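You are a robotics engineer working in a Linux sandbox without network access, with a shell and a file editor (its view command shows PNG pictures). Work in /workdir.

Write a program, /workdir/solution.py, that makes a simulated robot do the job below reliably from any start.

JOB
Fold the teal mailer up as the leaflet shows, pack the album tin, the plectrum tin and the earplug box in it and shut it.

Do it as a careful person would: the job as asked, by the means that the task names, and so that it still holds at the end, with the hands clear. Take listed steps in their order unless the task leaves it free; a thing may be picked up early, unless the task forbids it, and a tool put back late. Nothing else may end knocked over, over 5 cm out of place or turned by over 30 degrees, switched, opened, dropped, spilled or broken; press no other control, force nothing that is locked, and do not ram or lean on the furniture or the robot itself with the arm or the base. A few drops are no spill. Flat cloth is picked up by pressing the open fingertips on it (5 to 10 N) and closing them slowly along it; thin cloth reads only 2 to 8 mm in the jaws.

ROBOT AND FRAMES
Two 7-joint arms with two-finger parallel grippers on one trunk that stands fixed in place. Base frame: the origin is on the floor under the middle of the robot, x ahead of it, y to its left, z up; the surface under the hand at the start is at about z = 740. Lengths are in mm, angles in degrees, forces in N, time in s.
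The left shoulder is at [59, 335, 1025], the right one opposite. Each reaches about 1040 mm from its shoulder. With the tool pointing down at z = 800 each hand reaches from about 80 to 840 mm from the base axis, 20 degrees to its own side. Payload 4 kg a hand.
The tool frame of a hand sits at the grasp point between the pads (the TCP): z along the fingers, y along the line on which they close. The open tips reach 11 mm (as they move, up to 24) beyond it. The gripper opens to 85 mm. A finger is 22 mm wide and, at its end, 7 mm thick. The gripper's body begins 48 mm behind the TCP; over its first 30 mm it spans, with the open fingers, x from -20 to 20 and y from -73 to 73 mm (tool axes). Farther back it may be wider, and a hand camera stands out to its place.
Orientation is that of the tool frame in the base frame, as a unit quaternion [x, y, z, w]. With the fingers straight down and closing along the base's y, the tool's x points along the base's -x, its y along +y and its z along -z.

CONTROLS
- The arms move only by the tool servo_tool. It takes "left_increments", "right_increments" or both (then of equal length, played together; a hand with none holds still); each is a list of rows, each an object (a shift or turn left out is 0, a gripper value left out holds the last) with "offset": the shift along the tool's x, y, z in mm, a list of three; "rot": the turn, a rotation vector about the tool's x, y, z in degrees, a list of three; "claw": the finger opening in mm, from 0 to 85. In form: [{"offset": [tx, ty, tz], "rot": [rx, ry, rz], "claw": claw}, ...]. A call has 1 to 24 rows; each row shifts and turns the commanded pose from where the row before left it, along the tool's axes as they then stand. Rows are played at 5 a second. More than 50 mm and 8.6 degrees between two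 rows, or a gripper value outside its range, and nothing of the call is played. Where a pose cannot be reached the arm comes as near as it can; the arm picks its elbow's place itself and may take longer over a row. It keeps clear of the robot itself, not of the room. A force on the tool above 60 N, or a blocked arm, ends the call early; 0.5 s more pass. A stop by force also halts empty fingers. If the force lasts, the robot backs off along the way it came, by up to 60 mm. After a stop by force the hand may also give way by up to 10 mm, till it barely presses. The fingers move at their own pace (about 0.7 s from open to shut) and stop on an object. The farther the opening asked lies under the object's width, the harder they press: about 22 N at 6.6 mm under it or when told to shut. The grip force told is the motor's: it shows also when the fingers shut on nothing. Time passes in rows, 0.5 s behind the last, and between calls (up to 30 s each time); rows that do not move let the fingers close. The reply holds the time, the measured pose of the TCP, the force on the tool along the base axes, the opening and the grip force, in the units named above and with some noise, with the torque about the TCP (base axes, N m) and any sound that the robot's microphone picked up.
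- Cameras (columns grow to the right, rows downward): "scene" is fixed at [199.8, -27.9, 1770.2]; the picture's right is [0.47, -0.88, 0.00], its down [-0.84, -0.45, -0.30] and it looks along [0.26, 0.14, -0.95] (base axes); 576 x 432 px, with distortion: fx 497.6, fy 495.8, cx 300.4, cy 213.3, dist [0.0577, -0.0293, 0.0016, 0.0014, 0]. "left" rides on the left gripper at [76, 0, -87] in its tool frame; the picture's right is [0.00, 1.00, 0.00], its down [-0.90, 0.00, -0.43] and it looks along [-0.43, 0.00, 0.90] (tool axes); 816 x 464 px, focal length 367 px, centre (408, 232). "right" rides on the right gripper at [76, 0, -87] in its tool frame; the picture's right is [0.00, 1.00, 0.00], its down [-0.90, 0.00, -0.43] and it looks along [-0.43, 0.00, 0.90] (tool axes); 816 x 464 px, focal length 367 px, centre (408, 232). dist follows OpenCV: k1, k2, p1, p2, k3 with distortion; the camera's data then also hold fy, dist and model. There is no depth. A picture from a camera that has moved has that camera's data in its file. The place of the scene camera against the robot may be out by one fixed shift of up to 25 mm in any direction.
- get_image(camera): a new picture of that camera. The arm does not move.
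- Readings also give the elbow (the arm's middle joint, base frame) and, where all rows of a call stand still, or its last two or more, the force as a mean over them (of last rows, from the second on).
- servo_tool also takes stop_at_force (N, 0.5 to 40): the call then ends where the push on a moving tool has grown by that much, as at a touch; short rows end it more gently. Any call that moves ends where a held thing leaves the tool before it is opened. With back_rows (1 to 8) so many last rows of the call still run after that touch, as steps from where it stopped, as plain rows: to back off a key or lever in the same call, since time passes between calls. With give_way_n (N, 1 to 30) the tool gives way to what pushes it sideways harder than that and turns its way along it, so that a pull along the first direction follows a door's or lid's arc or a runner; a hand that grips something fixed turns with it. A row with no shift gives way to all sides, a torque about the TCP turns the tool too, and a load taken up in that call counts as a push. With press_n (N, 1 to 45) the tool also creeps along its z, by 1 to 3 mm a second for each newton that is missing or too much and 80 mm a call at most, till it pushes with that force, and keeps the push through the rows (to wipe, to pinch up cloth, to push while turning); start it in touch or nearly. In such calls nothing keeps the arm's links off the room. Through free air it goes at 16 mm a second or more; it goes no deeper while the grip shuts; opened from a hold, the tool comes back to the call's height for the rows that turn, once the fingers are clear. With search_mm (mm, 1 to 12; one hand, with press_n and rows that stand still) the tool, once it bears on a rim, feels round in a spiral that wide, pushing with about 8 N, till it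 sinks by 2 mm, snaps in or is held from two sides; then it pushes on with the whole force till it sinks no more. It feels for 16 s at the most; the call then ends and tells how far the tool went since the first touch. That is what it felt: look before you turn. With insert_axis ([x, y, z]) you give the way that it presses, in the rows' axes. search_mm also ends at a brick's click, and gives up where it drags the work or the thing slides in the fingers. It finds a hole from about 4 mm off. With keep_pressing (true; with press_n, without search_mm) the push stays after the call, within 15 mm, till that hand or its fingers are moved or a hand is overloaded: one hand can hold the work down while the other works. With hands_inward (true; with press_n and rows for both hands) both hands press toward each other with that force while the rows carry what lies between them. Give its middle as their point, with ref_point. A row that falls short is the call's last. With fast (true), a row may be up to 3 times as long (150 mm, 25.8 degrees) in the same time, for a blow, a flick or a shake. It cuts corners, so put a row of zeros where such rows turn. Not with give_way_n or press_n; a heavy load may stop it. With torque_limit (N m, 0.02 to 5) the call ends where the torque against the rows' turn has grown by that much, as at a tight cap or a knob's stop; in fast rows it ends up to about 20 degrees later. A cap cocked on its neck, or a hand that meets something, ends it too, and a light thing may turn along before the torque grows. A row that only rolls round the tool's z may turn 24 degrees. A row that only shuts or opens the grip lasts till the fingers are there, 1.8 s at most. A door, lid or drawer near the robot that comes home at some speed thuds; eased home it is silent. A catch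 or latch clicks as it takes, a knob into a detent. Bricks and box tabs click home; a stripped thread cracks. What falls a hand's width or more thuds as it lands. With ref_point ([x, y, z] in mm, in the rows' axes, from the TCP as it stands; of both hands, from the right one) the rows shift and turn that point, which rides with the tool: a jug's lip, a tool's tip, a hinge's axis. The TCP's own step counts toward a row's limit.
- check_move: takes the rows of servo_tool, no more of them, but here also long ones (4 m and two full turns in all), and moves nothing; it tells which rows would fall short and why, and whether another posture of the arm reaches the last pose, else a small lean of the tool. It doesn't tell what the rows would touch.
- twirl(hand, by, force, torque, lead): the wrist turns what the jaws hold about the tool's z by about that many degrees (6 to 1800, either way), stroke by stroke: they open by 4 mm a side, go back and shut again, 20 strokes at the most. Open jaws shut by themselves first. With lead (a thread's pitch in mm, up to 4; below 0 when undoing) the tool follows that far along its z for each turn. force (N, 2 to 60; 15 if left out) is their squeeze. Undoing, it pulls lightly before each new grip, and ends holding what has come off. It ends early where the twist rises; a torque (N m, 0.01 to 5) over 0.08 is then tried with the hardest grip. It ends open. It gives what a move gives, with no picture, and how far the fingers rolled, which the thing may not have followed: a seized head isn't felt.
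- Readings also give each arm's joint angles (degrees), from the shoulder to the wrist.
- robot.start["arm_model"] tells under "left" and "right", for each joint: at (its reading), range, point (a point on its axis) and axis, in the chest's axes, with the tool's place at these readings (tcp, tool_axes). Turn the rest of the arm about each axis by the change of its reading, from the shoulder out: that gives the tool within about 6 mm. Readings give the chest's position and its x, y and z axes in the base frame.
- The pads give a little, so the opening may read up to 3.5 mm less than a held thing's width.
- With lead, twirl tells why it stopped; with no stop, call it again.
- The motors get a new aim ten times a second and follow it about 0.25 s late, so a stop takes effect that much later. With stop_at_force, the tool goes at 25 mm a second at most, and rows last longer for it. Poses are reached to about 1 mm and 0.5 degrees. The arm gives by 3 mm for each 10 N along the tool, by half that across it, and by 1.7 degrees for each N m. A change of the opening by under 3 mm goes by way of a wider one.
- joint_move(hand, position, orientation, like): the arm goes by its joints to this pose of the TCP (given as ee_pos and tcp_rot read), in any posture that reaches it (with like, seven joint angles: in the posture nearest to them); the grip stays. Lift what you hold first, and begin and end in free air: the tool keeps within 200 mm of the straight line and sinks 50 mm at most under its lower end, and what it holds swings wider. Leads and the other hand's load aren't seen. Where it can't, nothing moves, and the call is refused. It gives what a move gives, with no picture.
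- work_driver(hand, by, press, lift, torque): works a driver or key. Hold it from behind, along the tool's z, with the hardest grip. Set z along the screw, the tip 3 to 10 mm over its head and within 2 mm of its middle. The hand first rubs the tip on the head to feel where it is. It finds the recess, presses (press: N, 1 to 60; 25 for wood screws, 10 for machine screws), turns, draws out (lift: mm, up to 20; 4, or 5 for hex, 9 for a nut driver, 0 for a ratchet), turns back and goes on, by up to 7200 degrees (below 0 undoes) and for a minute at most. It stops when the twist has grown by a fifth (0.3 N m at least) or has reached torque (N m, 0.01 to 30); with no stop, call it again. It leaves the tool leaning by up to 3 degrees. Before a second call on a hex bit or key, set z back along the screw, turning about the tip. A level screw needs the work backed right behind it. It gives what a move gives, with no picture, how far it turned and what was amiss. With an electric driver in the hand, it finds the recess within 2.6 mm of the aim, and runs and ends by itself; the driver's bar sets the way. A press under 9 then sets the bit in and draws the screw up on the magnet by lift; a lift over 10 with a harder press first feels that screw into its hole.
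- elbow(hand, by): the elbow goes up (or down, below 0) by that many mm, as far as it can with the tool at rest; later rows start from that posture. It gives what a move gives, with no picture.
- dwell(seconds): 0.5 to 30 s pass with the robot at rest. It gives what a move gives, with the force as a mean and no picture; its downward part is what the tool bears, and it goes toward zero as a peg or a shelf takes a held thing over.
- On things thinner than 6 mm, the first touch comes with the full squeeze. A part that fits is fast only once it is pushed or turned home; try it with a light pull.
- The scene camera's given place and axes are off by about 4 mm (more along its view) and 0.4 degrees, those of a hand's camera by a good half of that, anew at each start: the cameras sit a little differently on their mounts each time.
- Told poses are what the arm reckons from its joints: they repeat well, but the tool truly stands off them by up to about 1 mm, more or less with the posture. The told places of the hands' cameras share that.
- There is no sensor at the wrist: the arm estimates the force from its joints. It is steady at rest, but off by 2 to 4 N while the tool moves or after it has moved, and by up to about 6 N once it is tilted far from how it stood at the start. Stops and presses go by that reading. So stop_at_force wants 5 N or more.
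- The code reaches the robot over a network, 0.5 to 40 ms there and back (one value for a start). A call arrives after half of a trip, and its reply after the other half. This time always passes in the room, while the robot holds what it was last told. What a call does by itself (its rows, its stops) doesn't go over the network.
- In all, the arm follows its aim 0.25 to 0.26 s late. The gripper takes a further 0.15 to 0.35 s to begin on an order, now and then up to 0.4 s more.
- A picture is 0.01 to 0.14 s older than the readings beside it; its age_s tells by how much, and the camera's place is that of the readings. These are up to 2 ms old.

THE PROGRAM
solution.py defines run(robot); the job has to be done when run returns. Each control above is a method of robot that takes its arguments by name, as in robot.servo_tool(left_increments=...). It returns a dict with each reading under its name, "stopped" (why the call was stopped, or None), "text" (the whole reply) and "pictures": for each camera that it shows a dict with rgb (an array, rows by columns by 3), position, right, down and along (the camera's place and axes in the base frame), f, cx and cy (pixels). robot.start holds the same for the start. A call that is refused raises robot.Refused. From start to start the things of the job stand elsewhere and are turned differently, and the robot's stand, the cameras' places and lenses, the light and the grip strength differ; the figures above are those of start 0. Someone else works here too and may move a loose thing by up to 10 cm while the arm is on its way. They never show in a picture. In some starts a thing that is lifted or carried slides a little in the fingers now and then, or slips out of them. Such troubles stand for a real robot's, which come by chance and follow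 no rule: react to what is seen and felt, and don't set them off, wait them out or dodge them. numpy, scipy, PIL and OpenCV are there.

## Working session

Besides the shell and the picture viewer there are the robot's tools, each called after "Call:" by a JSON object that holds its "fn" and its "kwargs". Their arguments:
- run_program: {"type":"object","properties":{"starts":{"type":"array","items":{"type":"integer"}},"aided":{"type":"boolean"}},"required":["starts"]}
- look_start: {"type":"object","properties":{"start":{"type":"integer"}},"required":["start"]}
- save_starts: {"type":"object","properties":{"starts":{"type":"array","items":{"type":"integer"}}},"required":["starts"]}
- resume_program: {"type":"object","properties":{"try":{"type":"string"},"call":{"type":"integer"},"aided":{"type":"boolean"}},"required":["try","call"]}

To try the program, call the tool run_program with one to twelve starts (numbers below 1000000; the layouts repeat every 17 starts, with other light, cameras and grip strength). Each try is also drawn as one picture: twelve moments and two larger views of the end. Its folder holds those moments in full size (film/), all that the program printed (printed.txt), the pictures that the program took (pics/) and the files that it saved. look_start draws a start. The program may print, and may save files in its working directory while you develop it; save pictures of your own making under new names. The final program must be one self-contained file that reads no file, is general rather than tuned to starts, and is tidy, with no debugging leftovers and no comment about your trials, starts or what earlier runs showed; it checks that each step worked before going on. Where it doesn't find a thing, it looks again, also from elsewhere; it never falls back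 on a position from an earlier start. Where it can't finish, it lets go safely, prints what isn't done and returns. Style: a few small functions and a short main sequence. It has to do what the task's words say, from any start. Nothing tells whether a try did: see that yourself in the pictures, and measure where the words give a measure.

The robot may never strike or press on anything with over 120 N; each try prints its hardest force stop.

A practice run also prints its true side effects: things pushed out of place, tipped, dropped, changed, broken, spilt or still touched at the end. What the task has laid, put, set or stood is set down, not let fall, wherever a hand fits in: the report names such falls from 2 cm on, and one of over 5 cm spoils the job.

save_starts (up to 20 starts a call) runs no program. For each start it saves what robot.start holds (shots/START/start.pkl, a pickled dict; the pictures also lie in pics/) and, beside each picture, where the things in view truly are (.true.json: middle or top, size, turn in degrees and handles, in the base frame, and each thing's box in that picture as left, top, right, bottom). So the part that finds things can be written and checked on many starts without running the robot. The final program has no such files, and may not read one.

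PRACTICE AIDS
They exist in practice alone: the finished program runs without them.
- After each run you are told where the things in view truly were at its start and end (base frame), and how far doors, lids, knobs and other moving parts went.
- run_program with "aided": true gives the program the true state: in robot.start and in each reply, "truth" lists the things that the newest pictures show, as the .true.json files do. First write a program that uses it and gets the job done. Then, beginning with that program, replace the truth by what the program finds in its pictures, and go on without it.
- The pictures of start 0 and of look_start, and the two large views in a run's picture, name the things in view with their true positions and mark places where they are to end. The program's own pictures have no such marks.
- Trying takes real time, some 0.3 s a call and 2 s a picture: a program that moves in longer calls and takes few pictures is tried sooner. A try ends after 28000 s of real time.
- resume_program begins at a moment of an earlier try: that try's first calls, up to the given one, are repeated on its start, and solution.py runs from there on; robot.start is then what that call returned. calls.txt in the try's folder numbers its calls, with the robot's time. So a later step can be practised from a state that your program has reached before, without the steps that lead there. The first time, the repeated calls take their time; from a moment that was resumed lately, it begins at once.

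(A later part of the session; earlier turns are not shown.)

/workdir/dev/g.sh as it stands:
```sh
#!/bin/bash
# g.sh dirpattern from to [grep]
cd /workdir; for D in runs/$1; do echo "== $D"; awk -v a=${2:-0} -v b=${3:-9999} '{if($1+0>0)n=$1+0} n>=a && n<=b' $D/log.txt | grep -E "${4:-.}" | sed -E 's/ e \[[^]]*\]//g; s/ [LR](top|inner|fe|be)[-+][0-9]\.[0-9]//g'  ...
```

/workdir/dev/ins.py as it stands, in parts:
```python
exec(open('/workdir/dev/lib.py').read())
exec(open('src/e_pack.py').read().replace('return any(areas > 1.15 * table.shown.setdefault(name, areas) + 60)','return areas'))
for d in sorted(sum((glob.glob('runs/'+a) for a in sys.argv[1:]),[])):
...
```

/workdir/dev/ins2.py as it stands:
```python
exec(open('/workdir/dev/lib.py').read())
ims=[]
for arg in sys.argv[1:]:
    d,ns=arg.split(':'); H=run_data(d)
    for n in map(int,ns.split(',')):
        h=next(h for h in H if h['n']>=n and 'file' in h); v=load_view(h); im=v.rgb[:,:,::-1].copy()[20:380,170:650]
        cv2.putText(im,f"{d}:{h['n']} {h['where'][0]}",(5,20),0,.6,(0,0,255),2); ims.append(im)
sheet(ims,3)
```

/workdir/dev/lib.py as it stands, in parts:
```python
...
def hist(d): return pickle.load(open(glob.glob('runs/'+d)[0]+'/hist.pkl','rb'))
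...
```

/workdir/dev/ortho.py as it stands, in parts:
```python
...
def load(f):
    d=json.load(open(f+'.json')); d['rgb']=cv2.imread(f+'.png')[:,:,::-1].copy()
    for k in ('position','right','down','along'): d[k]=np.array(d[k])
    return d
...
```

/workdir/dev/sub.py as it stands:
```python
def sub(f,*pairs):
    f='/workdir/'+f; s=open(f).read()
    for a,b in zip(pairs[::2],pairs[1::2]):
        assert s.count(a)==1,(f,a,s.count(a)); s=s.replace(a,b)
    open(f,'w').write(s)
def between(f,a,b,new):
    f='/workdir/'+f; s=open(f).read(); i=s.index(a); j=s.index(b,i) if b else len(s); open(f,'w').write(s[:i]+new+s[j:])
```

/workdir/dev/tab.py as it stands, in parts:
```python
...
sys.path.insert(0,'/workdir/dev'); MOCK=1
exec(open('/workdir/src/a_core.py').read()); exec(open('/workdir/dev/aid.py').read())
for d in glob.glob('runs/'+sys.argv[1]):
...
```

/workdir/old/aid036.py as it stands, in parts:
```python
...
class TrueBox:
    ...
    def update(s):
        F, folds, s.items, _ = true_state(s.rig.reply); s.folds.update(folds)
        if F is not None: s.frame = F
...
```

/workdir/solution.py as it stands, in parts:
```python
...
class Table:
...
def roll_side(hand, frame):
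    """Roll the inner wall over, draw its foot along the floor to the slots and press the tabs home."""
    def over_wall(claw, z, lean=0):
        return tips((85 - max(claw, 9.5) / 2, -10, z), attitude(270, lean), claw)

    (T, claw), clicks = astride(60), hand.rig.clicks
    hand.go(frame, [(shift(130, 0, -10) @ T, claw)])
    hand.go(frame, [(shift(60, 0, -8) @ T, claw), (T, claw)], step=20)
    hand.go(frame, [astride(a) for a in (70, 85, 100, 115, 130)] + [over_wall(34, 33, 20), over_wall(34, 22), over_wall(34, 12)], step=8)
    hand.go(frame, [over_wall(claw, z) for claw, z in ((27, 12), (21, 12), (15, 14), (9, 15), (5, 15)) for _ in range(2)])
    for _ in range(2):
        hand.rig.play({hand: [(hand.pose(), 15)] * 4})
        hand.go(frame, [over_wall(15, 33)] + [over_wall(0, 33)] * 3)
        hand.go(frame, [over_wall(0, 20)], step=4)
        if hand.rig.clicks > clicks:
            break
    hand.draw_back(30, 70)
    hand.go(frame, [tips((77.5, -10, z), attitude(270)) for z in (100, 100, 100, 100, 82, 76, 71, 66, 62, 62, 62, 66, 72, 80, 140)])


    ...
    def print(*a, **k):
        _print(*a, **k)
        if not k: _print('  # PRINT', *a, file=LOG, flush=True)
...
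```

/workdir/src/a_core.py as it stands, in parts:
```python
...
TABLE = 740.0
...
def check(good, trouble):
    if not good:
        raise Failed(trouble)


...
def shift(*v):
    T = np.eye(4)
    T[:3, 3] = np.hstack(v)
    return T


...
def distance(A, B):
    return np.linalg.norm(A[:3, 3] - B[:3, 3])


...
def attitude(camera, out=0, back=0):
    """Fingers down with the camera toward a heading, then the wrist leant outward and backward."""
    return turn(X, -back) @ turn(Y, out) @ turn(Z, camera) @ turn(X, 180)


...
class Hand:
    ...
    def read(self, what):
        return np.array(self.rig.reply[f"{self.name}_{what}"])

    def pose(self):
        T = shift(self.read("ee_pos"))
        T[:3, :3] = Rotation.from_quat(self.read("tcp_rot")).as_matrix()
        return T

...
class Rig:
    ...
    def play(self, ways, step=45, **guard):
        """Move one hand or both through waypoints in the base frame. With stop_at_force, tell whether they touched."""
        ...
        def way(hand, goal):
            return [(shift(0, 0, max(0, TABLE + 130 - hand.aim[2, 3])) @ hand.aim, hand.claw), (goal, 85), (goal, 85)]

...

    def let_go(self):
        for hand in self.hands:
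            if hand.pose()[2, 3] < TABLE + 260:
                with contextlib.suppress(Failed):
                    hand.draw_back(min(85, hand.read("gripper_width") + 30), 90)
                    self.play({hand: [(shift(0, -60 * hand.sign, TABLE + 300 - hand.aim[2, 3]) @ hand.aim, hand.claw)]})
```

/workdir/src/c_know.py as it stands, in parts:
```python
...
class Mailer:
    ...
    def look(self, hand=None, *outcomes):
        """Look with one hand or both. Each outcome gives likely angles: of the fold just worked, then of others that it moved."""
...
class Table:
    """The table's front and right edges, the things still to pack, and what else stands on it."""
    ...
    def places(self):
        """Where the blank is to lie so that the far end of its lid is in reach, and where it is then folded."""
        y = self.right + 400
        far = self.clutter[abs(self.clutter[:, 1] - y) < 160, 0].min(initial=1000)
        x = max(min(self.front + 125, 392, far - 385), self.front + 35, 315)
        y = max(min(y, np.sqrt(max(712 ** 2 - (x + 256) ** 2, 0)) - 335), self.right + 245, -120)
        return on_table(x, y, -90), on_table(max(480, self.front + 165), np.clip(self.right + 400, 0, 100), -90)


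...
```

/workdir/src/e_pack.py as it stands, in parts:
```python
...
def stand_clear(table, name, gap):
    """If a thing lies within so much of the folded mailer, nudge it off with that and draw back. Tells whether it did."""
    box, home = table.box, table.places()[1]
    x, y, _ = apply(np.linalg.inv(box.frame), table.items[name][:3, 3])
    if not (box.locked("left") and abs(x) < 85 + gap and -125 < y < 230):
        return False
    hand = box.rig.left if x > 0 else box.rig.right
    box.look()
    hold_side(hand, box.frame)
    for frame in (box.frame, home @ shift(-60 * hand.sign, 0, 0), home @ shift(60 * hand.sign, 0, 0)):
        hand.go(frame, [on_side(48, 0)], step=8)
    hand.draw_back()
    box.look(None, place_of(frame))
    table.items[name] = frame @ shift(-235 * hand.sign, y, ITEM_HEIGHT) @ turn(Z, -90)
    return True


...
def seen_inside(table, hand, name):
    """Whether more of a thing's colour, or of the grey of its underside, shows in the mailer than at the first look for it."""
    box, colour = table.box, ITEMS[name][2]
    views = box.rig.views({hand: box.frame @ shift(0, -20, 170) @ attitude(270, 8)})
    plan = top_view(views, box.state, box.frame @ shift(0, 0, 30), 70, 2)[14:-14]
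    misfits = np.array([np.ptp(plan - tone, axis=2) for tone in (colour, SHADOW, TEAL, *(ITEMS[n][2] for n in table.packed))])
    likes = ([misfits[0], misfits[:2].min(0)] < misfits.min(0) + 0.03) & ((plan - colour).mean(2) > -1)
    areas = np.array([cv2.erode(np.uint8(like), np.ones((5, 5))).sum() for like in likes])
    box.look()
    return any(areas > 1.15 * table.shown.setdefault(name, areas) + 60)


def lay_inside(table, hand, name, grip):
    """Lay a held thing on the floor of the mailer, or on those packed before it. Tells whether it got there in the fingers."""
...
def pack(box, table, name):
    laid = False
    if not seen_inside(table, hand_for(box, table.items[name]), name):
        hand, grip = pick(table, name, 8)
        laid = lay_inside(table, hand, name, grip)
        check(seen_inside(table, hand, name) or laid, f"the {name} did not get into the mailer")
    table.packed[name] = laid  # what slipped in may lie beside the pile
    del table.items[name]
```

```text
truly, at the start (base frame, mm): teal mailer middle [357.0, 23.0, 741.0], turned -118.0 degrees; album tin middle [610.0, 171.0, 748.0], turned -84.0 degrees; teal mailer inside top [361.0, 21.0, 743.0], turned -118.0 degrees; plectrum tin middle [311.0, 308.0, 748.0], turned 51.0 degrees; earplug box middle [395.0, -360.0, 748.0], turned 48.0 degrees; teal mailer left inner wall middle [450.0, 196.0, 741.0], turned to 0.0 degrees (shut 90.0, open 0.0); teal mailer left wall top middle [432.0, 162.0, 741.0], turned to 0.0 degrees (shut 90.0, open 0.0); teal mailer left outer wall middle [413.0, 128.0, 741.0], turned to -0.0 degrees (shut 90.0, open 0.0); teal mailer left back ear middle [484.0, 73.0, 741.0], turned to 0.0 degrees (shut 90.0, open 0.0); teal mailer left front ear middle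 [329.0, 156.0, 741.0], turned to -0.0 degrees (shut 90.0, open 0.0); teal mailer right lid wing middle [467.0, -147.0, 741.0], turned to 0.0 degrees (shut 90.0, open 0.0); teal mailer left lid wing middle [560.0, 26.0, 741.0], turned to 0.0 degrees (shut 90.0, open 0.0); teal mailer tuck flap middle [588.0, -100.0, 741.0], turned to -0.0 degrees (shut 90.0, open 0.0); teal mailer right back ear middle [386.0, -110.0, 741.0], turned to 0.0 degrees (shut 90.0, open 0.0); teal mailer lid middle [514.0, -60.0, 741.0], turned to -0.0 degrees (shut 90.0, open 0.0); teal mailer back wall middle [437.0, -19.0, 741.0], turned to -0.0 degrees (shut 90.0, open 0.0)
truly, at the end (base frame, mm): teal mailer middle [485.0, 0.0, 741.0], turned -90.0 degrees; album tin middle [487.0, 0.0, 751.0], turned -179.0 degrees; earplug box middle [491.0, -2.0, 783.0], turned -180.0 degrees; teal mailer right wall top middle [485.0, -81.0, 812.0], turned to 92.4 degrees (shut 90.0, open 0.0); teal mailer right outer wall middle [485.0, -84.0, 777.0], turned to 89.6 degrees (shut 90.0, open 0.0); teal mailer right front ear middle [453.0, -81.0, 777.0], turned to 89.5 degrees (shut 90.0, open 0.0); teal mailer left wall top middle [484.0, 80.0, 812.0], turned to 92.1 degrees (shut 90.0, open 0.0); teal mailer right inner wall middle [485.0, -77.0, 777.0], turned to 87.0 degrees (shut 90.0, open 0.0); teal mailer right lid wing middle [487.0, -72.0, 784.0], turned to 90.3 degrees (shut 90.0, open 0.0); teal mailer left lid wing middle [486.0, 70.0, 784.0], turned to 92.6 degrees (shut 90.0, open 0.0); teal mailer left outer wall middle [484.0, 83.0, 777.0], turned to 89.6 degrees (shut 90.0, open 0.0); teal mailer left inner wall middle [484.0, 76.0, 777.0], turned to 87.3 degrees (shut 90.0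, open 0.0); teal mailer left front ear middle [452.0, 79.0, 777.0], turned to 89.5 degrees (shut 90.0, open 0.0); teal mailer lid middle [485.0, 0.0, 810.0], turned to 91.4 degrees (shut 90.0, open 0.0); teal mailer back wall middle [538.0, 0.0, 777.0], turned to 91.1 degrees (shut 90.0, open 0.0); teal mailer tuck flap middle [433.0, -1.0, 776.0], turned to 88.2 degrees (shut 90.0, open 0.0)
truly, parts that move: teal mailer left inner wall turns from 90 (shut) to 0 (open) degrees: 0 at the start, 0 to 108.9 on the way, 87.3 at the end; teal mailer left wall top turns from 90 (shut) to 0 (open) degrees: 0 at the start, -1 to 98.5 on the way, 92.1 at the end; teal mailer left outer wall turns from 90 (shut) to 0 (open) degrees: -0 at the start, -0.5 to 90.3 on the way, 89.6 at the end; teal mailer left back ear turns from 90 (shut) to 0 (open) degrees: 0 at the start, -29.1 to 152.8 on the way, 89.5 at the end; teal mailer left front ear turns from 90 (shut) to 0 (open) degrees: -0 at the start, -44 to 151.2 on the way, 89.5 at the end; teal mailer right lid wing turns from 90 (shut) to 0 (open) degrees: 0 at the start, -2 to 159.6 on the way, 90.3 at the end; teal mailer left lid wing turns from 90 (shut) to 0 (open) degrees: 0 at the start, 0 to 160.4 on the way, 92.6 at the end; teal mailer tuck flap turns from 90 (shut) to 0 (open) degrees: -0 at the start, -0 to 116 on the way, 88.2 at the end
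The mailer is folded, packed and shut.

start 118: the program ran to its end; ended at 697 s after 306 calls; force stops 0; side effects: none; picture: runs/047_start118/film.png
truly, at the start (base frame, mm): teal mailer middle [573.0, -48.0, 741.0], turned -132.0 degrees; album tin middle [450.0, 226.0, 748.0], turned -22.0 degrees; teal mailer inside top [576.0, -51.0, 743.0], turned -132.0 degrees; plectrum tin middle [824.0, 259.0, 748.0], turned -117.0 degrees; earplug box middle [600.0, -357.0, 748.0], turned 41.0 degrees; teal mailer right wall top middle [467.0, -165.0, 741.0], turned to 0.0 degrees (shut 90.0, open 0.0); teal mailer right outer wall middle [493.0, -136.0, 741.0], turned to -0.0 degrees (shut 90.0, open 0.0); teal mailer right back ear middle [568.0, -184.0, 741.0], turned to 0.0 degrees (shut 90.0, open 0.0); teal mailer right inner wall middle [441.0, -193.0, 741.0], turned to 0.0 degrees (shut 90.0, open 0.0); teal mailer right lid wing middle [637.0, -240.0, 741.0], turned to 0.0 degrees (shut 90.0, open 0.0); teal mailer right front ear middle [438.0, -66.0, 741.0], turned to -0.0 degrees (shut 90.0, open 0.0); teal mailer back wall middle [639.0, -109.0, 741.0], turned to -0.0 degrees (shut 90.0, open 0.0); teal mailer lid middle [704.0, -168.0, 741.0], turned to -0.0 degrees (shut 90.0, open 0.0); teal mailer front wall middle [507.0, 12.0, 741.0], turned to 0.0 degrees (shut 90.0, open 0.0); teal mailer left back ear middle [708.0, -31.0, 741.0], turned to 0.0 degrees (shut 90.0, open 0.0); teal mailer left front ear middle [578.0, 88.0, 741.0], turned to -0.0 degrees (shut 90.0, open 0.0)
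truly, at the end (base frame, mm): teal mailer middle [535.0, 6.0, 741.0], turned -87.0 degrees; album tin middle [542.0, 8.0, 751.0], turned 2.0 degrees; earplug box middle [540.0, 7.0, 783.0], turned -177.0 degrees; teal mailer right wall top middle [540.0, -74.0, 813.0], turned to 88.4 degrees (shut 90.0, open 0.0); teal mailer right outer wall middle [540.0, -77.0, 777.0], turned to 89.6 degrees (shut 90.0, open 0.0); teal mailer right front ear middle [509.0, -75.0, 776.0], turned to 89.5 degrees (shut 90.0, open 0.0); teal mailer right inner wall middle [540.0, -70.0, 778.0], turned to 91.0 degrees (shut 90.0, open 0.0); teal mailer right lid wing middle [541.0, -64.0, 784.0], turned to 93.4 degrees (shut 90.0, open 0.0); teal mailer left wall top middle [531.0, 86.0, 812.0], turned to 92.1 degrees (shut 90.0, open 0.0); teal mailer left lid wing middle [533.0, 77.0, 784.0], turned to 92.4 degrees (shut 90.0, open 0.0); teal mailer left outer wall middle [531.0, 90.0, 777.0], turned to 89.6 degrees (shut 90.0, open 0.0); teal mailer left inner wall middle [531.0, 83.0, 777.0], turned to 87.3 degrees (shut 90.0, open 0.0); teal mailer lid middle [535.0, 6.0, 810.0], turned to 91.3 degrees (shut 90.0, open 0.0); teal mailer tuck flap middle [484.0, 3.0, 776.0], turned to 88.4 degrees (shut 90.0, open 0.0); teal mailer front wall middle [481.0, 3.0, 777.0], turned to 89.2 degrees (shut 90.0, open 0.0); teal mailer back wall middle [588.0, 9.0, 777.0], turned to 91.1 degrees (shut 90.0, open 0.0)
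truly, parts that move: teal mailer right wall top turns from 90 (shut) to 0 (open) degrees: 0 at the start, -0.1 to 92.6 on the way, 88.4 at the end; teal mailer right outer wall turns from 90 (shut) to 0 (open) degrees: -0 at the start, -0.3 to 90.3 on the way, 89.6 at the end; teal mailer right back ear turns from 90 (shut) to 0 (open) degrees: 0 at the start, -33 to 151.3 on the way, 89.5 at the end; teal mailer right inner wall turns from 90 (shut) to 0 (open) degrees: 0 at the start, 0 to 109.3 on the way, 91 at the end; teal mailer right lid wing turns from 90 (shut) to 0 (open) degrees: 0 at the start, -2.1 to 160.8 on the way, 93.4 at the end; teal mailer right front ear turns from 90 (shut) to 0 (open) degrees: -0 at the start, -27.8 to 144.2 on the way, 89.5 at the end; teal mailer back wall turns from 90 (shut) to 0 (open) degrees: -0 at the start, -0 to 91.1 on the way, 91.1 at the end; teal mailer lid turns from 90 (shut) to 0 (open) degrees: -0 at the start, -55.4 to 91.5 on the way, 91.3 at the end
The mailer is folded, packed and shut.

start 124: the program ran to its end; ended at 742 s after 319 calls; force stops 0; side effects: none; picture: runs/047_start124/film.png
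truly, at the start (base frame, mm): teal mailer middle [606.0, 44.0, 741.0], turned 84.0 degrees; album tin middle [472.0, 372.0, 748.0], turned -73.0 degrees; teal mailer inside top [602.0, 45.0, 743.0], turned 84.0 degrees; plectrum tin middle [631.0, 377.0, 748.0], turned 129.0 degrees; earplug box middle [405.0, -175.0, 748.0], turned -42.0 degrees; teal mailer left lid wing middle [421.0, -36.0, 741.0], turned to 0.0 degrees (shut 90.0, open 0.0); teal mailer left back ear middle [509.0, -51.0, 741.0], turned to 0.0 degrees (shut 90.0, open 0.0); teal mailer left wall top middle [591.0, -113.0, 741.0], turned to 0.0 degrees (shut 90.0, open 0.0); teal mailer left inner wall middle [587.0, -151.0, 741.0], turned to 0.0 degrees (shut 90.0, open 0.0); teal mailer left outer wall middle [595.0, -74.0, 741.0], turned to -0.0 degrees (shut 90.0, open 0.0); teal mailer right inner wall middle [625.0, 240.0, 741.0], turned to 0.0 degrees (shut 90.0, open 0.0); teal mailer lid middle [430.0, 62.0, 741.0], turned to -0.0 degrees (shut 90.0, open 0.0); teal mailer back wall middle [517.0, 53.0, 741.0], turned to -0.0 degrees (shut 90.0, open 0.0); teal mailer right wall top middle [622.0, 202.0, 741.0], turned to 0.0 degrees (shut 90.0, open 0.0); teal mailer tuck flap middle [346.0, 70.0, 741.0], turned to -0.0 degrees (shut 90.0, open 0.0); teal mailer right lid wing middle [440.0, 159.0, 741.0], turned to 0.0 degrees (shut 90.0, open 0.0)
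truly, at the end (base frame, mm): teal mailer middle [479.0, 110.0, 741.0], turned -89.0 degrees; album tin middle [482.0, 113.0, 751.0], turned -179.0 degrees; earplug box middle [481.0, 111.0, 783.0], turned 1.0 degrees; teal mailer right wall top middle [481.0, 30.0, 812.0], turned to 92.7 degrees (shut 90.0, open 0.0); teal mailer right outer wall middle [481.0, 27.0, 777.0], turned to 89.6 degrees (shut 90.0, open 0.0); teal mailer right front ear middle [448.0, 30.0, 777.0], turned to 89.5 degrees (shut 90.0, open 0.0); teal mailer right inner wall middle [481.0, 34.0, 777.0], turned to 86.7 degrees (shut 90.0, open 0.0); teal mailer left wall top middle [478.0, 191.0, 812.0], turned to 92.1 degrees (shut 90.0, open 0.0); teal mailer right lid wing middle [483.0, 40.0, 784.0], turned to 93.8 degrees (shut 90.0, open 0.0); teal mailer left lid wing middle [480.0, 182.0, 784.0], turned to 91.7 degrees (shut 90.0, open 0.0); teal mailer left outer wall middle [478.0, 194.0, 777.0], turned to 89.6 degrees (shut 90.0, open 0.0); teal mailer left inner wall middle [478.0, 187.0, 777.0], turned to 87.4 degrees (shut 90.0, open 0.0); teal mailer left front ear middle [445.0, 190.0, 777.0], turned to 89.5 degrees (shut 90.0, open 0.0); teal mailer lid middle [480.0, 110.0, 810.0], turned to 91.4 degrees (shut 90.0, open 0.0); key switch middle [487.0, -395.0, 754.0], turned -90.0 degrees; teal mailer tuck flap middle [428.0, 109.0, 776.0], turned to 88.2 degrees (shut 90.0, open 0.0)
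truly, parts that move: teal mailer left lid wing turns from 90 (shut) to 0 (open) degrees: 0 at the start, 0 to 160.9 on the way, 91.7 at the end; teal mailer left back ear turns from 90 (shut) to 0 (open) degrees: 0 at the start, -30.1 to 151.4 on the way, 89.5 at the end; teal mailer left wall top turns from 90 (shut) to 0 (open) degrees: 0 at the start, -0.8 to 97.4 on the way, 92.1 at the end; teal mailer left inner wall turns from 90 (shut) to 0 (open) degrees: 0 at the start, 0 to 110 on the way, 87.4 at the end; teal mailer left outer wall turns from 90 (shut) to 0 (open) degrees: -0 at the start, -2.5 to 90.3 on the way, 89.6 at the end; teal mailer right inner wall turns from 90 (shut) to 0 (open) degrees: 0 at the start, -0.1 to 109 on the way, 86.7 at the end; teal mailer lid turns from 90 (shut) to 0 (open) degrees: -0 at the start, -54.8 to 91.5 on the way, 91.4 at the end; teal mailer back wall turns from 90 (shut) to 0 (open) degrees: -0 at the start, -0 to 91.1 on the way, 91.1 at the end
The mailer is folded, packed and shut.

start 126: the program ran to its end; ended at 714 s after 306 calls; force stops 0; side effects: none; picture: runs/047_start126/film.png
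truly, at the start (base frame, mm): teal mailer middle [434.0, -39.0, 741.0], turned 46.0 degrees; album tin middle [406.0, 269.0, 748.0], turned -169.0 degrees; teal mailer inside top [431.0, -36.0, 743.0], turned 46.0 degrees; plectrum tin middle [475.0, 370.0, 748.0], turned 67.0 degrees; earplug box middle [523.0, -269.0, 748.0], turned -65.0 degrees; teal mailer front wall middle [499.0, -100.0, 741.0], turned to 0.0 degrees (shut 90.0, open 0.0); teal mailer left front ear middle [426.0, -175.0, 741.0], turned to -0.0 degrees (shut 90.0, open 0.0); teal mailer left outer wall middle [352.0, -125.0, 741.0], turned to -0.0 degrees (shut 90.0, open 0.0); teal mailer left wall top middle [325.0, -153.0, 741.0], turned to 0.0 degrees (shut 90.0, open 0.0); teal mailer right inner wall middle [569.0, 103.0, 741.0], turned to 0.0 degrees (shut 90.0, open 0.0); teal mailer right front ear middle [570.0, -24.0, 741.0], turned to -0.0 degrees (shut 90.0, open 0.0); teal mailer back wall middle [369.0, 23.0, 741.0], turned to -0.0 degrees (shut 90.0, open 0.0); teal mailer left back ear middle [299.0, -53.0, 741.0], turned to 0.0 degrees (shut 90.0, open 0.0); teal mailer left inner wall middle [299.0, -181.0, 741.0], turned to 0.0 degrees (shut 90.0, open 0.0); teal mailer right lid wing middle [374.0, 154.0, 741.0], turned to 0.0 degrees (shut 90.0, open 0.0); teal mailer right back ear middle [442.0, 97.0, 741.0], turned to 0.0 degrees (shut 90.0, open 0.0)
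truly, at the end (base frame, mm): teal mailer middle [485.0, 9.0, 741.0], turned -91.0 degrees; album tin middle [487.0, 6.0, 751.0], turned 180.0 degrees; earplug box middle [489.0, 7.0, 783.0], turned -1.0 degrees; teal mailer right wall top middle [484.0, -72.0, 812.0], turned to 92.6 degrees (shut 90.0, open 0.0); teal mailer right outer wall middle [484.0, -75.0, 777.0], turned to 89.6 degrees (shut 90.0, open 0.0); teal mailer right inner wall middle [484.0, -68.0, 777.0], turned to 86.8 degrees (shut 90.0, open 0.0); teal mailer right front ear middle [452.0, -71.0, 777.0], turned to 89.5 degrees (shut 90.0, open 0.0); teal mailer right lid wing middle [487.0, -62.0, 784.0], turned to 92.9 degrees (shut 90.0, open 0.0); teal mailer left wall top middle [487.0, 89.0, 812.0], turned to 92.1 degrees (shut 90.0, open 0.0); teal mailer left lid wing middle [489.0, 80.0, 784.0], turned to 91.3 degrees (shut 90.0, open 0.0); teal mailer left outer wall middle [487.0, 92.0, 777.0], turned to 89.6 degrees (shut 90.0, open 0.0); teal mailer left inner wall middle [487.0, 85.0, 777.0], turned to 87.3 degrees (shut 90.0, open 0.0); teal mailer left front ear middle [454.0, 89.0, 777.0], turned to 89.5 degrees (shut 90.0, open 0.0); teal mailer lid middle [487.0, 9.0, 810.0], turned to 92.1 degrees (shut 90.0, open 0.0); key switch middle [487.0, -495.0, 754.0], turned -90.0 degrees; key switch middle [437.0, -495.0, 754.0], turned -90.0 degrees
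truly, parts that move: teal mailer front wall turns from 90 (shut) to 0 (open) degrees: 0 at the start, 0 to 150.3 on the way, 86.4 at the end; teal mailer left front ear turns from 90 (shut) to 0 (open) degrees: -0 at the start, -33.9 to 151.2 on the way, 89.5 at the end; teal mailer left outer wall turns from 90 (shut) to 0 (open) degrees: -0 at the start, -0.7 to 90.3 on the way, 89.6 at the end; teal mailer left wall top turns from 90 (shut) to 0 (open) degrees: 0 at the start, -0.9 to 99.3 on the way, 92.1 at the end; teal mailer right inner wall turns from 90 (shut) to 0 (open) degrees: 0 at the start, 0 to 107.9 on the way, 86.8 at the end; teal mailer right front ear turns from 90 (shut) to 0 (open) degrees: -0 at the start, -33.9 to 147.9 on the way, 89.5 at the end; teal mailer back wall turns from 90 (shut) to 0 (open) degrees: -0 at the start, -0 to 90.4 on the way, 90.4 at the end; teal mailer left back ear turns from 90 (shut) to 0 (open) degrees: 0 at the start, -28.4 to 153.4 on the way, 89.5 at the end
The mailer is folded, packed and shut.
```

```bash
cd /workdir; cp -r src old/src047; cat src/*.py > solution.py; grep '!' runs/047_*/log.txt | grep -v "heard: click, click" | sed -E 's/ e \[[^]]*\]//g; s/runs.047_start//; s/.log.txt//' | cut -c1-190 | head -30; cat > dev/forces.py <<'E'
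import pickle,glob,sys,numpy as np,collections
M=collections.defaultdict(list)
for d in sorted(glob.glob('runs/'+sys.argv[1])):
    for h in pickle.load(open(d+'/hist.pkl','rb')):
        for s in ('left','right'): M[h['where'][0]].append(np.linalg.norm(h['reply'][s+'_wrist_force']))
print({k:round(max(v)) for k,v in M.items()})
E
python3 dev/forces.py '047_*'; for d in runs/047_*; do echo -n "$(grep -c 'click' $d/log.txt)/$(grep -c ' close_in' $d/log.txt) "; done
```

```text
109:27 57s put L [277.5 368.8 3.6] w 50.0 F [-0.0 -0.4 0.7] alb [364.0 417.0 8.0] !stopped in row 2 (left hand): the force on the tool changed by as much as was asked; the commanded pose now
109:69 162s raise_back R [84.1 148.7 89.6] w 2.9 F [-2.6 -1.8 -0.8] BOX [474.6 4.7 -90.9 1.0] !the right wrist leant on something, up to 5 N
110:253 549s lay_inside R [58.5 -4.4 98.1] w 35.9 F [-0.2 0.5 -0.2] ear [515.0 -175.0 8.0] !heard: thud !stopped in row 14 (right hand): the held thing left the tool; the commanded pose is n
111:21 37s pick L [-163.5 266.5 72.9] w 43.2 F [-0.6 -0.4 -1.5] alb [385.0 201.0 8.0] !stopped in row 4 (left hand): the held thing left the tool; the commanded pose is now the measured one
111:33 55s put L [-206.5 388.2 3.0] w 49.9 F [-0.3 -0.1 1.1] alb [392.0 336.0 8.0] !stopped in row 2 (left hand): the force on the tool changed by as much as was asked; the commanded pose no
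114:23 40s put L [-179.2 -196.2 3.1] w 49.9 F [0.2 0.3 2.2] alb [465.0 347.0 8.0] !stopped in row 2 (left hand): the force on the tool changed by as much as was asked; the commanded pose now
115:175 407s roll_side L [-79.9 -9.8 13.5] w 9.7 F [2.7 -0.2 -0.9] Linner=108 Ltop=71 !stopped in row 8 (left hand): the held thing left the tool; the commanded pose is now the measured one
117:34 61s put R [341.1 218.7 7.6] w 41.2 F [-0.6 0.6 1.7] ear [390.0 -381.0 8.0] !stopped in row 2 (right hand): the force on the tool changed by as much as was asked; the commanded pose no
117:193 449s put L [-1.2 3.1 7.7] w 50.0 F [1.5 1.0 1.8] alb [486.0 1.0 11.0] !stopped in row 3 (left hand): the force on the tool changed by as much as was asked; the commanded pose now lie
117:224 499s put L [-0.2 2.4 27.0] w 36.0 F [0.3 -0.3 2.5] ple [487.0 0.0 27.0] !stopped in row 2 (left hand): the force on the tool changed by as much as was asked; the commanded pose now l
124:282 647s fold_wing L [-33.6 54.3 109.2] w 18.0 F [0.5 0.8 -1.6] Lwing=160 !stopped in row 24 (left hand): the held thing left the tool; the commanded pose is now the measured one
126:69 177s raise_back R [84.0 146.2 89.4] w 2.7 F [1.6 1.4 -0.6] BOX [477.2 5.3 -90.7 2.0] !the right wrist leant on something, up to 5 N
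{'get_ready': 3, 'search': 4, 'find': 5, 'look': 37, 'park': 3, 'close_in': 7, 'pick': 7, 'still_there': 7, 'put': 7, 'slide': 7, 'lift_lid': 37, 'pin_floor': 35, 'pry': 37, 'lift_panel': 37, 'raise_back': 37, 'lift_off': 7, 'pin_side': 37, 'raise_front': 35, 'hold_back': 21, 'fold_ear': 21, 'set_upright': 21, 'raise_side': 23, 'roll_side': 29, 'draw_back': 21, 'hold_side': 24, 'seen_inside': 5, 'lay_inside': 7, 'seen_grip': 7, 'crease_flap': 19, 'fold_wing': 22, 'pin_ridge': 22, 'shut_lid': 22, 'stand_clear': 3}
2/5 2/8 2/7 2/5 2/5 2/4 2/5 2/4 2/7 2/5 2/5 2/6 
```

View /workdir/runs/047_start110/film.png

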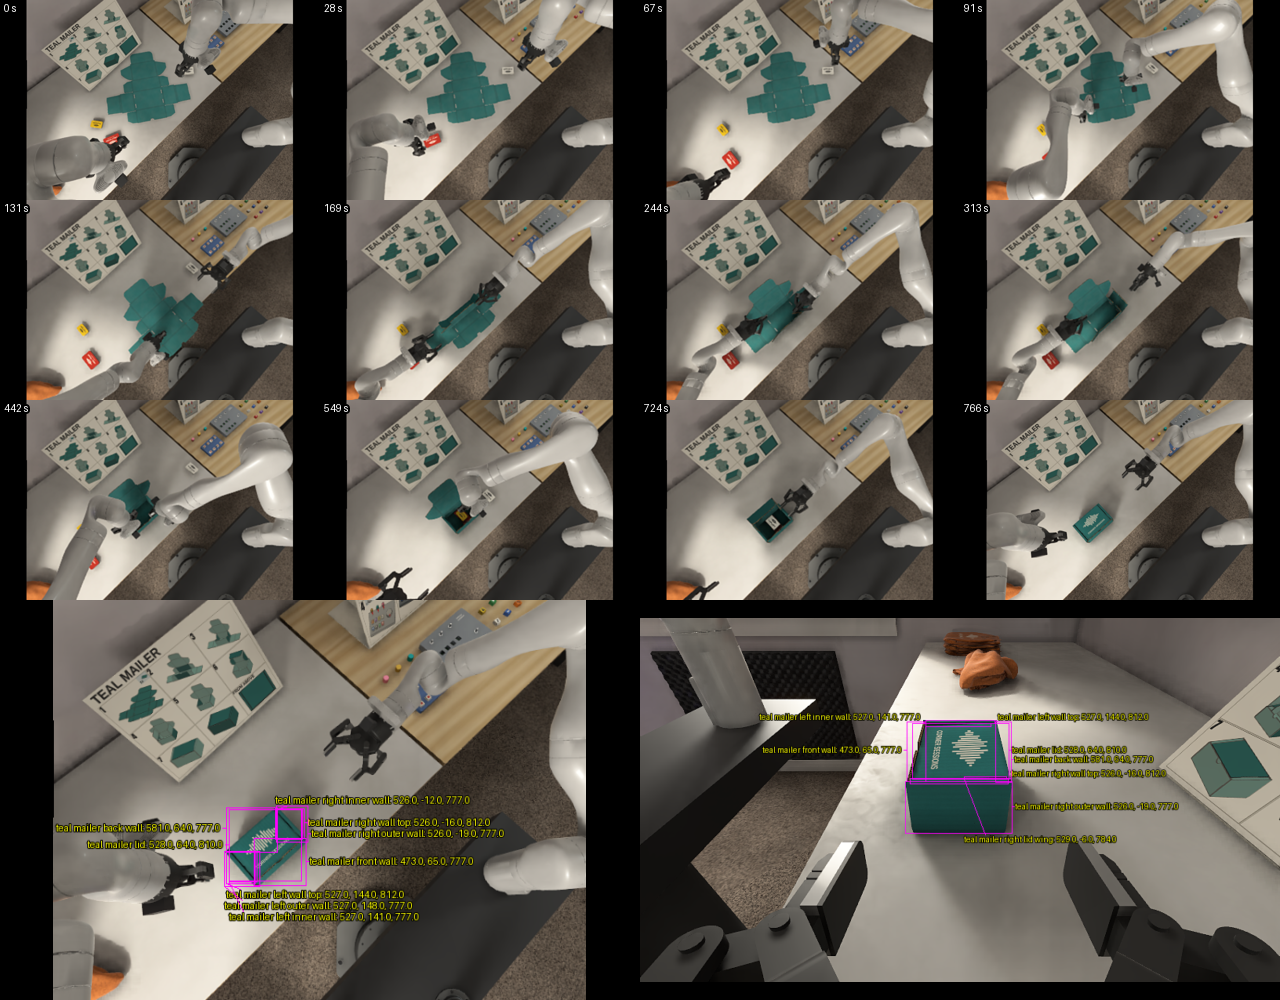

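```bash
cd /workdir && cat > /tmp/t3.py <<'E'
exec(open('/workdir/dev/lib.py').read())
for d in sorted(glob.glob('runs/04[67]_*')):
    seen={}
    for h in hist(d[5:]):
        for t in h['reply'].get('truth') or []:
            if 'leaflet' in t['name']:
                seen.setdefault((tuple(t['centre']),t.get('yaw'),tuple(t['size'])),h['n'])
    print(d[14:],int(d[14:])%17,seen)
E
python3 /tmp/t3.py | cut -c1-330;  grep -l "leant" runs/0[34]*/log.txt; W=250 dev/g.sh "047_start109" 64 74 | cut -c1-170; grep "# table" runs/047_start109/log.txt | cut -c1-80; python3 dev/ins2.py 047_start109:70,72,62
```

```text
100 15 {((816.0, -70.0, 873.0), -90.0, (420.0, 193.0, 265.0)): 6}
101 16 {((950.0, -86.0, 873.0), -90.0, (420.0, 193.0, 265.0)): 26}
102 0 {((854.0, 6.0, 873.0), -90.0, (420.0, 193.0, 265.0)): 46}
103 1 {((861.0, -82.0, 873.0), -90.0, (420.0, 193.0, 265.0)): 26}
104 2 {((849.0, -39.0, 873.0), -84.0, (420.0, 193.0, 265.0)): 34}
105 3 {((798.0, -108.0, 873.0), -95.0, (420.0, 193.0, 265.0)): 6}
106 4 {((955.0, -127.0, 873.0), -89.0, (420.0, 193.0, 265.0)): 45}
107 5 {((895.0, 129.0, 873.0), -95.0, (420.0, 193.0, 265.0)): 104}
108 6 {((785.0, -107.0, 873.0), -96.0, (420.0, 193.0, 265.0)): 6}
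109 7 {((792.0, -137.0, 873.0), -107.0, (420.0, 193.0, 265.0)): 1}
27 10 {((857.0, -98.0, 873.0), -86.0, (420.0, 193.0, 265.0)): 63}
28 11 {((843.0, 112.0, 873.0), -84.0, (420.0, 193.0, 265.0)): 15}
109 7 {((792.0, -137.0, 873.0), -107.0, (420.0, 193.0, 265.0)): 1, ((800.0, -140.0, 873.0), -109.0, (420.0, 193.0, 265.0)): 57, ((802.0, -139.0, 873.0), -108.0, (420.0, 193.0, 265.0)): 69}
110 8 {((955.0, -76.0, 873.0), -86.0, (420.0, 193.0, 265.0)): 57}
111 9 {((847.0, -32.0, 873.0), -89.0, (420.0, 193.0, 265.0)): 66}
112 10 {((857.0, -98.0, 873.0), -86.0, (420.0, 193.0, 265.0)): 53}
113 11 {((843.0, 112.0, 873.0), -84.0, (420.0, 193.0, 265.0)): 15}
114 12 {((877.0, 12.0, 873.0), -83.0, (420.0, 193.0, 265.0)): 34}
115 13 {((890.0, -11.0, 873.0), -98.0, (420.0, 193.0, 265.0)): 45}
116 14 {((830.0, 27.0, 873.0), -97.0, (420.0, 193.0, 265.0)): 34, ((835.0, 27.0, 873.0), -96.0, (420.0, 193.0, 265.0)): 36}
117 15 {((816.0, -70.0, 873.0), -90.0, (420.0, 193.0, 265.0)): 6}
118 16 {((950.0, -86.0, 873.0), -90.0, (420.0, 193.0, 265.0)): 30}
124 5 {((895.0, 129.0, 873.0), -95.0, (420.0, 193.0, 265.0)): 65}
126 7 {((792.0, -137.0, 873.0), -107.0, (420.0, 193.0, 265.0)): 6, ((802.0, -140.0, 873.0), -109.0, (420.0, 193.0, 265.0)): 57, ((805.0, -139.0, 873.0), -108.0, (420.0, 193.0, 265.0)): 69}
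runs/047_start109/log.txt
runs/047_start126/log.txt
== runs/047_start109
66 154s raise_back R [83.8 158.3 71.9] w 2.9 F [-2.3 -0.7 0.5] Rwing=14
67 159s raise_back R [84.6 144.5 89.3] w 2.9 F [0.0 -0.2 -0.7] BOX [388.3 -30.2 -90.2 0.0] Rwing=0 lid=3 back=43
68 160s lift_off L [-29.5 -17.3 65.5] w 0.0 F [0.2 0.1 -1.0] BOX [386.1 -28.7 -90.9 1.0] Rwing=-2 lid=6 back=39
69 162s raise_back R [84.1 148.7 89.6] w 2.9 F [-2.6 -1.8 -0.8] BOX [474.6 4.7 -90.9 1.0] !the right wrist leant on something, up to 5 N
70 165s look back=37
  # met 0.65 place [476.4 6.3 -91.1] back:44 err [2.2 2.1 -0.2] front+1.9 lid-8.9 back+7.0
74 173s pin_side L [-179.2 1.4 11.7] w 61.6 F [-5.5 -0.5 31.2] lid=7
  # table 262.0 -398.0 [[387.0, -29.0], [480.0, 2.0]] mounts [1.0 -0.7 6.5 0.1 -
```

View /tmp/a.png

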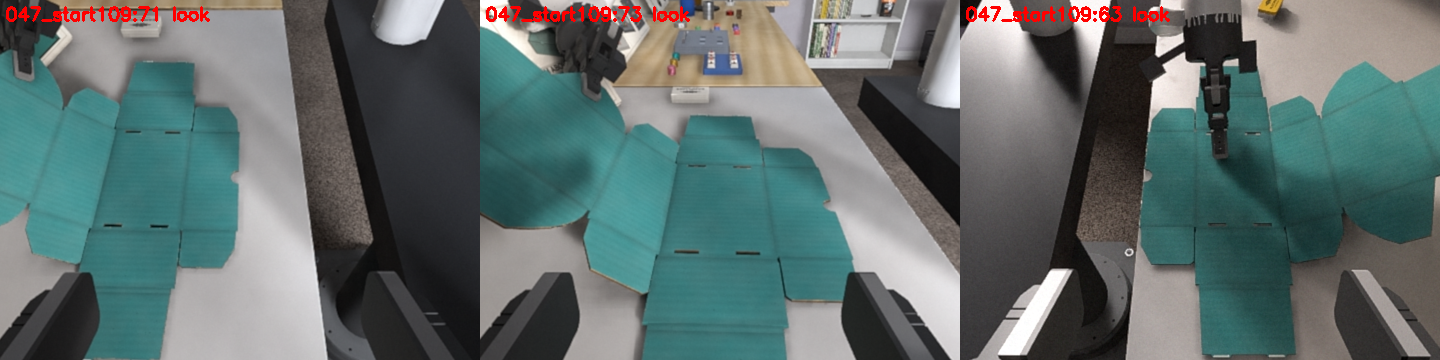

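```bash
cd /workdir && cat > /tmp/t3.py <<'E'
exec(open('/workdir/dev/lib.py').read())
for d in sorted(glob.glob('runs/04[67]_*'),key=lambda d:int(d[14:])%17):
    H=hist(d[5:]); L=next(t for h in H for t in h['reply'].get('truth') or [] if t['name']=='leaflet')
    T=Table(None); vars(T).update(pickle.loads(H[40]['table']))
    if T.front is None: continue
    y=T.right+400; far=T.clutter[abs(T.clutter[:,1]-y)<160,0].min(initial=1000); a,b=T.places()
    yaw=np.radians(L['yaw']+90); fx=L['centre'][0]-96.5/np.cos(yaw)-np.tan(yaw)*(a[1,3]-L['centre'][1])
    pf=[h for h in H if h['where'][:2]==['pin_floor','lift_lid']]
    print(d[14:],int(d[14:])%17,'front',T.front,'right',T.right,'far',far,'leaflet %.0f'%fx,'place',a[:2,3].round(),'gap %.0f'%(fx-a[0,3]),'j4',pf[0]['reply']['left_joint angles'][3])
E
python3 /tmp/t3.py | cut -c1-330; W=250 dev/g.sh "047_start109" 44 60 | cut -c1-150;W=250 dev/g.sh "047_start116" 33 38 | cut -c1-150
```

```text
102 0 front 262 right -398 far 792 leaflet 758 place [387. -29.] gap 370 j4 132.9
103 1 front 262 right -498 far 804 leaflet 764 place [387. -98.] gap 378 j4 127.2
104 2 front 262 right -398 far 828 leaflet 751 place [387. -29.] gap 364 j4 132.5
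105 3 front 210 right -398 far 1000 leaflet 711 place [335.   2.] gap 376 j4 144.5
106 4 front 362 right -450 far 948 leaflet 857 place [397. -51.] gap 460 j4 127.6
124 5 front 310 right -298 far 816 leaflet 783 place [392. -40.] gap 391 j4 131.5
107 5 front 314 right -298 far 816 leaflet 783 place [392. -40.] gap 391 j4 131.3
108 6 front 210 right -398 far 1000 leaflet 699 place [335.   2.] gap 364 j4 143.2
126 7 front 262 right -398 far 804 leaflet 724 place [387. -29.] gap 337 j4 133.0
109 7 front 262 right -398 far 816 leaflet 724 place [387. -29.] gap 337 j4 133.1
110 8 front 362 right -446 far 900 leaflet 857 place [397. -51.] gap 460 j4 127.9
111 9 front 262 right -398 far 780 leaflet 750 place [387. -29.] gap 363 j4 134.7
112 10 front 262 right -446 far 828 leaflet 757 place [387. -46.] gap 370 j4 130.5
27 10 front 262 right -446 far 828 leaflet 757 place [387. -46.] gap 370 j4 130.8
28 11 front 262 right -298 far 792 leaflet 761 place [387. -29.] gap 374 j4 133.4
113 11 front 262 right -298 far 792 leaflet 761 place [387. -29.] gap 374 j4 133.2
114 12 front 314 right -398 far 828 leaflet 786 place [392. -40.] gap 394 j4 130.5
115 13 front 310 right -346 far 864 leaflet 788 place [392. -40.] gap 396 j4 131.7
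116 14 front 262 right -298 far 792 leaflet 726 place [387. -29.] gap 339 j4 132.7
117 15 front 214 right -446 far 744 leaflet 720 place [339. -46.] gap 380 j4 139.2
100 15 front 210 right -446 far 744 leaflet 720 place [335. -46.] gap 384 j4 139.7
101 16 front 362 right -450 far 912 leaflet 854 place [397. -51.] gap 456 j4 128.1
118 16 front 362 right -450 far 912 leaflet 854 place [397. -51.] gap 456 j4 127.7
== runs/047_start109
44 92s slide L [149.3 20.5 2.6] w 0.0 F [-0.4 -0.6 1.2] R [-143.9 -67.0 1.2] w 0.0 F [0.2 0.7 -1.2] BOX [435.9 -11.6 -12.7 0.0]
45 93s slide L [153.6 24.9 102.8] w 0.0 F [0.2 -0.9 0.6] R [-151.8 -71.6 101.8] w 0.0 F [0.4 -0.7 -1.5] BOX [437.9 -11.6 -12.5 0.0]
  # met 0.76 place [438.6 -12.1 -12.4] err [0.6 -0.6 0.1] front-1.2
49 106s slide L [-137.4 66.3 1.6] w 0.0 F [0.0 0.7 1.1] R [141.9 -62.2 0.6] w 0.0 F [-0.4 -1.2 -1.4]
50 111s slide L [-135.8 66.5 1.4] w 0.0 F [-1.0 -0.3 1.4] R [140.4 -65.9 0.5] w 0.0 F [0.6 -0.1 -0.8] BOX [389.1 -29.0 -89.3 0.0]
51 113s slide L [-141.1 72.7 102.2] w 0.0 F [1.1 -0.9 0.5] R [145.3 -72.5 100.9] w 0.0 F [0.2 -1.0 -0.4]
  # met 0.82 place [390.1 -29.4 -89.2] err [1.1 -0.4 0.1] front+1.6
55 125s lift_lid R [0.2 302.1 101.5] w 54.4 F [0.0 0.9 -1.0]
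56 129s pin_floor L [-28.7 -21.0 5.5] w 0.0 F [-3.6 -2.7 26.5]
57 131s pry R [1.3 308.5 2.4] w 54.4 F [1.0 10.7 0.1]
58 133s pry R [-1.4 308.1 10.7] w 54.0 F [-0.8 14.9 -2.0] flap=2 lid=4
59 136s lift_panel R [-2.0 67.9 223.9] w 54.4 F [0.1 -1.1 0.0] flap=5 back=70 lid=27
60 138s lift_lid R [-3.8 258.4 199.4] w 54.4 F [0.8 0.6 -1.9] flap=1 back=28 lid=11
== runs/047_start116
34 84s lift_lid R [0.0 299.9 99.8] w 53.9 F [-0.2 -1.2 0.7]
35 88s pin_floor L [-29.2 -20.5 5.4] w 0.0 F [-1.6 -5.2 33.1]
36 90s pry R [3.2 308.4 1.2] w 53.5 F [2.3 12.1 -1.7]
37 92s pry R [0.4 307.9 10.1] w 53.5 F [2.3 13.8 -0.3] flap=3 lid=4
38 95s lift_panel R [-0.4 66.8 222.4] w 53.9 F [0.8 0.2 -0.3] flap=6 back=67 lid=32
```

```bash
cd /workdir && python3 - <<'E'
exec(open('dev/sub.py').read())
sub('src/c_know.py','''        x = max(min(self.front + 125, 392, far - 385), self.front + 35, 315)
        y = max(min(y, np.sqrt(''','''        x = max(min(self.front + 105, 392, far - 385), self.front + 35, 335)
        y = max(min(y, -30, np.sqrt(''')
sub('src/a_core.py','''    def let_go(self):
        for hand in self.hands:
            if hand.pose()[2, 3] < TABLE + 260:
''','''    def let_go(self):
        """Set down what is carried, open the hands and take them out of the way."""
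        for hand in self.hands:
            if hand.read("grip_force") > 10 and hand.read("gripper_width") > 30:
                with contextlib.suppress(Failed):
                    self.play({hand: [(shift(0, 0, TABLE + 25 - hand.aim[2, 3]) @ hand.aim, hand.claw)]}, stop_at_force=9)
            if hand.pose()[2, 3] < TABLE + 260:
''')
sub('src/e_pack.py','''    views = box.rig.views({hand: box.frame @ shift(0, -20, 170) @ attitude(270, 8)})
''','''    for _ in range(2):
        frame = box.frame
        views = box.rig.views({hand: frame @ shift(0, -20, 170) @ attitude(270, 8)})
        box.look()
        if distance(frame, box.frame) < 12:
            break
''','''    box.look()
    return any(areas''','''    return any(areas''',
'''        laid = lay_inside(table, hand, name, grip)
        check(seen_inside(table, hand, name) or laid, f"the {name} did not get into the mailer")
''','''        frame, laid = box.frame, lay_inside(table, hand, name, grip)
        check(seen_inside(table, hand, name) or (laid and distance(frame, box.frame) < 25), f"the {name} did not get into the mailer")
''')
E
cat src/*.py > solution.py; python3 -m pyflakes solution.py 2>&1 | head; python3 - <<'E'
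import ast,re,collections,pickle,glob
s=open('/workdir/solution.py').read(); t=ast.parse(s)
for n in ast.walk(t):
    if isinstance(n,(ast.FunctionDef,ast.ClassDef)):
        if len(re.findall(r'\b'+n.name+r'\b',s))<2: print('unused',n.name)
        if isinstance(n,ast.FunctionDef) and n.end_lineno-n.lineno>24: print('long',n.name,n.end_lineno-n.lineno)
for n in t.body:
    if isinstance(n,ast.Assign):
        for x in ast.walk(n.targets[0]):
            if isinstance(x,ast.Name) and len(re.findall(r'\b'+x.id+r'\b',s))<2: print('unused',x.id)
print(len(s.split('\n')),sum(len(l)>130 for l in s.split('\n')),max(map(len,s.split('\n'))))
print([l.strip()[-90:] for l in s.split('\n') if '# ' in l and '-----' not in l])
M=collections.defaultdict(list)
for d in glob.glob('/workdir/runs/047_*'):
    for h in pickle.load(open(d+'/hist.pkl','rb')):
        for k in ('left','right'):
            if h['reply'][k+'_gripper_width']>30 and h['reply'][k+'_grip_force']>4: M[h['where'][0]].append(h['reply'][k+'_grip_force'])
print({k:(len(v),min(v),max(v)) for k,v in M.items()})
E
```

```text
python3.13: No module named pyflakes
long make_panels 26
long shut_lid 31
unused __getitem__
1235 7 137
['abs(claw - self.claw) > 3:  # the gripper makes a smaller change by way of a wider opening', ' the tool" in (reply["stopped"] or ""):  # also told where the fingers only let go of card', "a dict of the mailer's place, the angle of each fold and the error of each camera's mount.", '2((aside < 108) | (rows < 272 + 0.55 * np.maximum(aside - 175, 0)))  # of the open fingers', '# name: length, width, colour of the top and of its print', '5, 0), (129, -54.5, 0), (-129, -54.5, 0), (-129, 54.5, 0)])  # between ears and side walls', 'me @ shift(190 * hand.sign, -20, ITEM_HEIGHT) @ turn(Z, -90)  # where to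 look for it first', 'table.packed[name] = laid  # what slipped in may lie beside the pile']
{'pick': (123, 9.2, 41.6), 'put': (120, 13.3, 41.2), 'pin_side': (23, 5.0, 12.8), 'raise_back': (48, 4.9, 6.9), 'raise_front': (48, 4.5, 10.2), 'lay_inside': (38, 13.8, 40.7), 'seen_grip': (36, 13.8, 40.7), 'shut_lid': (3, 4.9, 5.0)}
```

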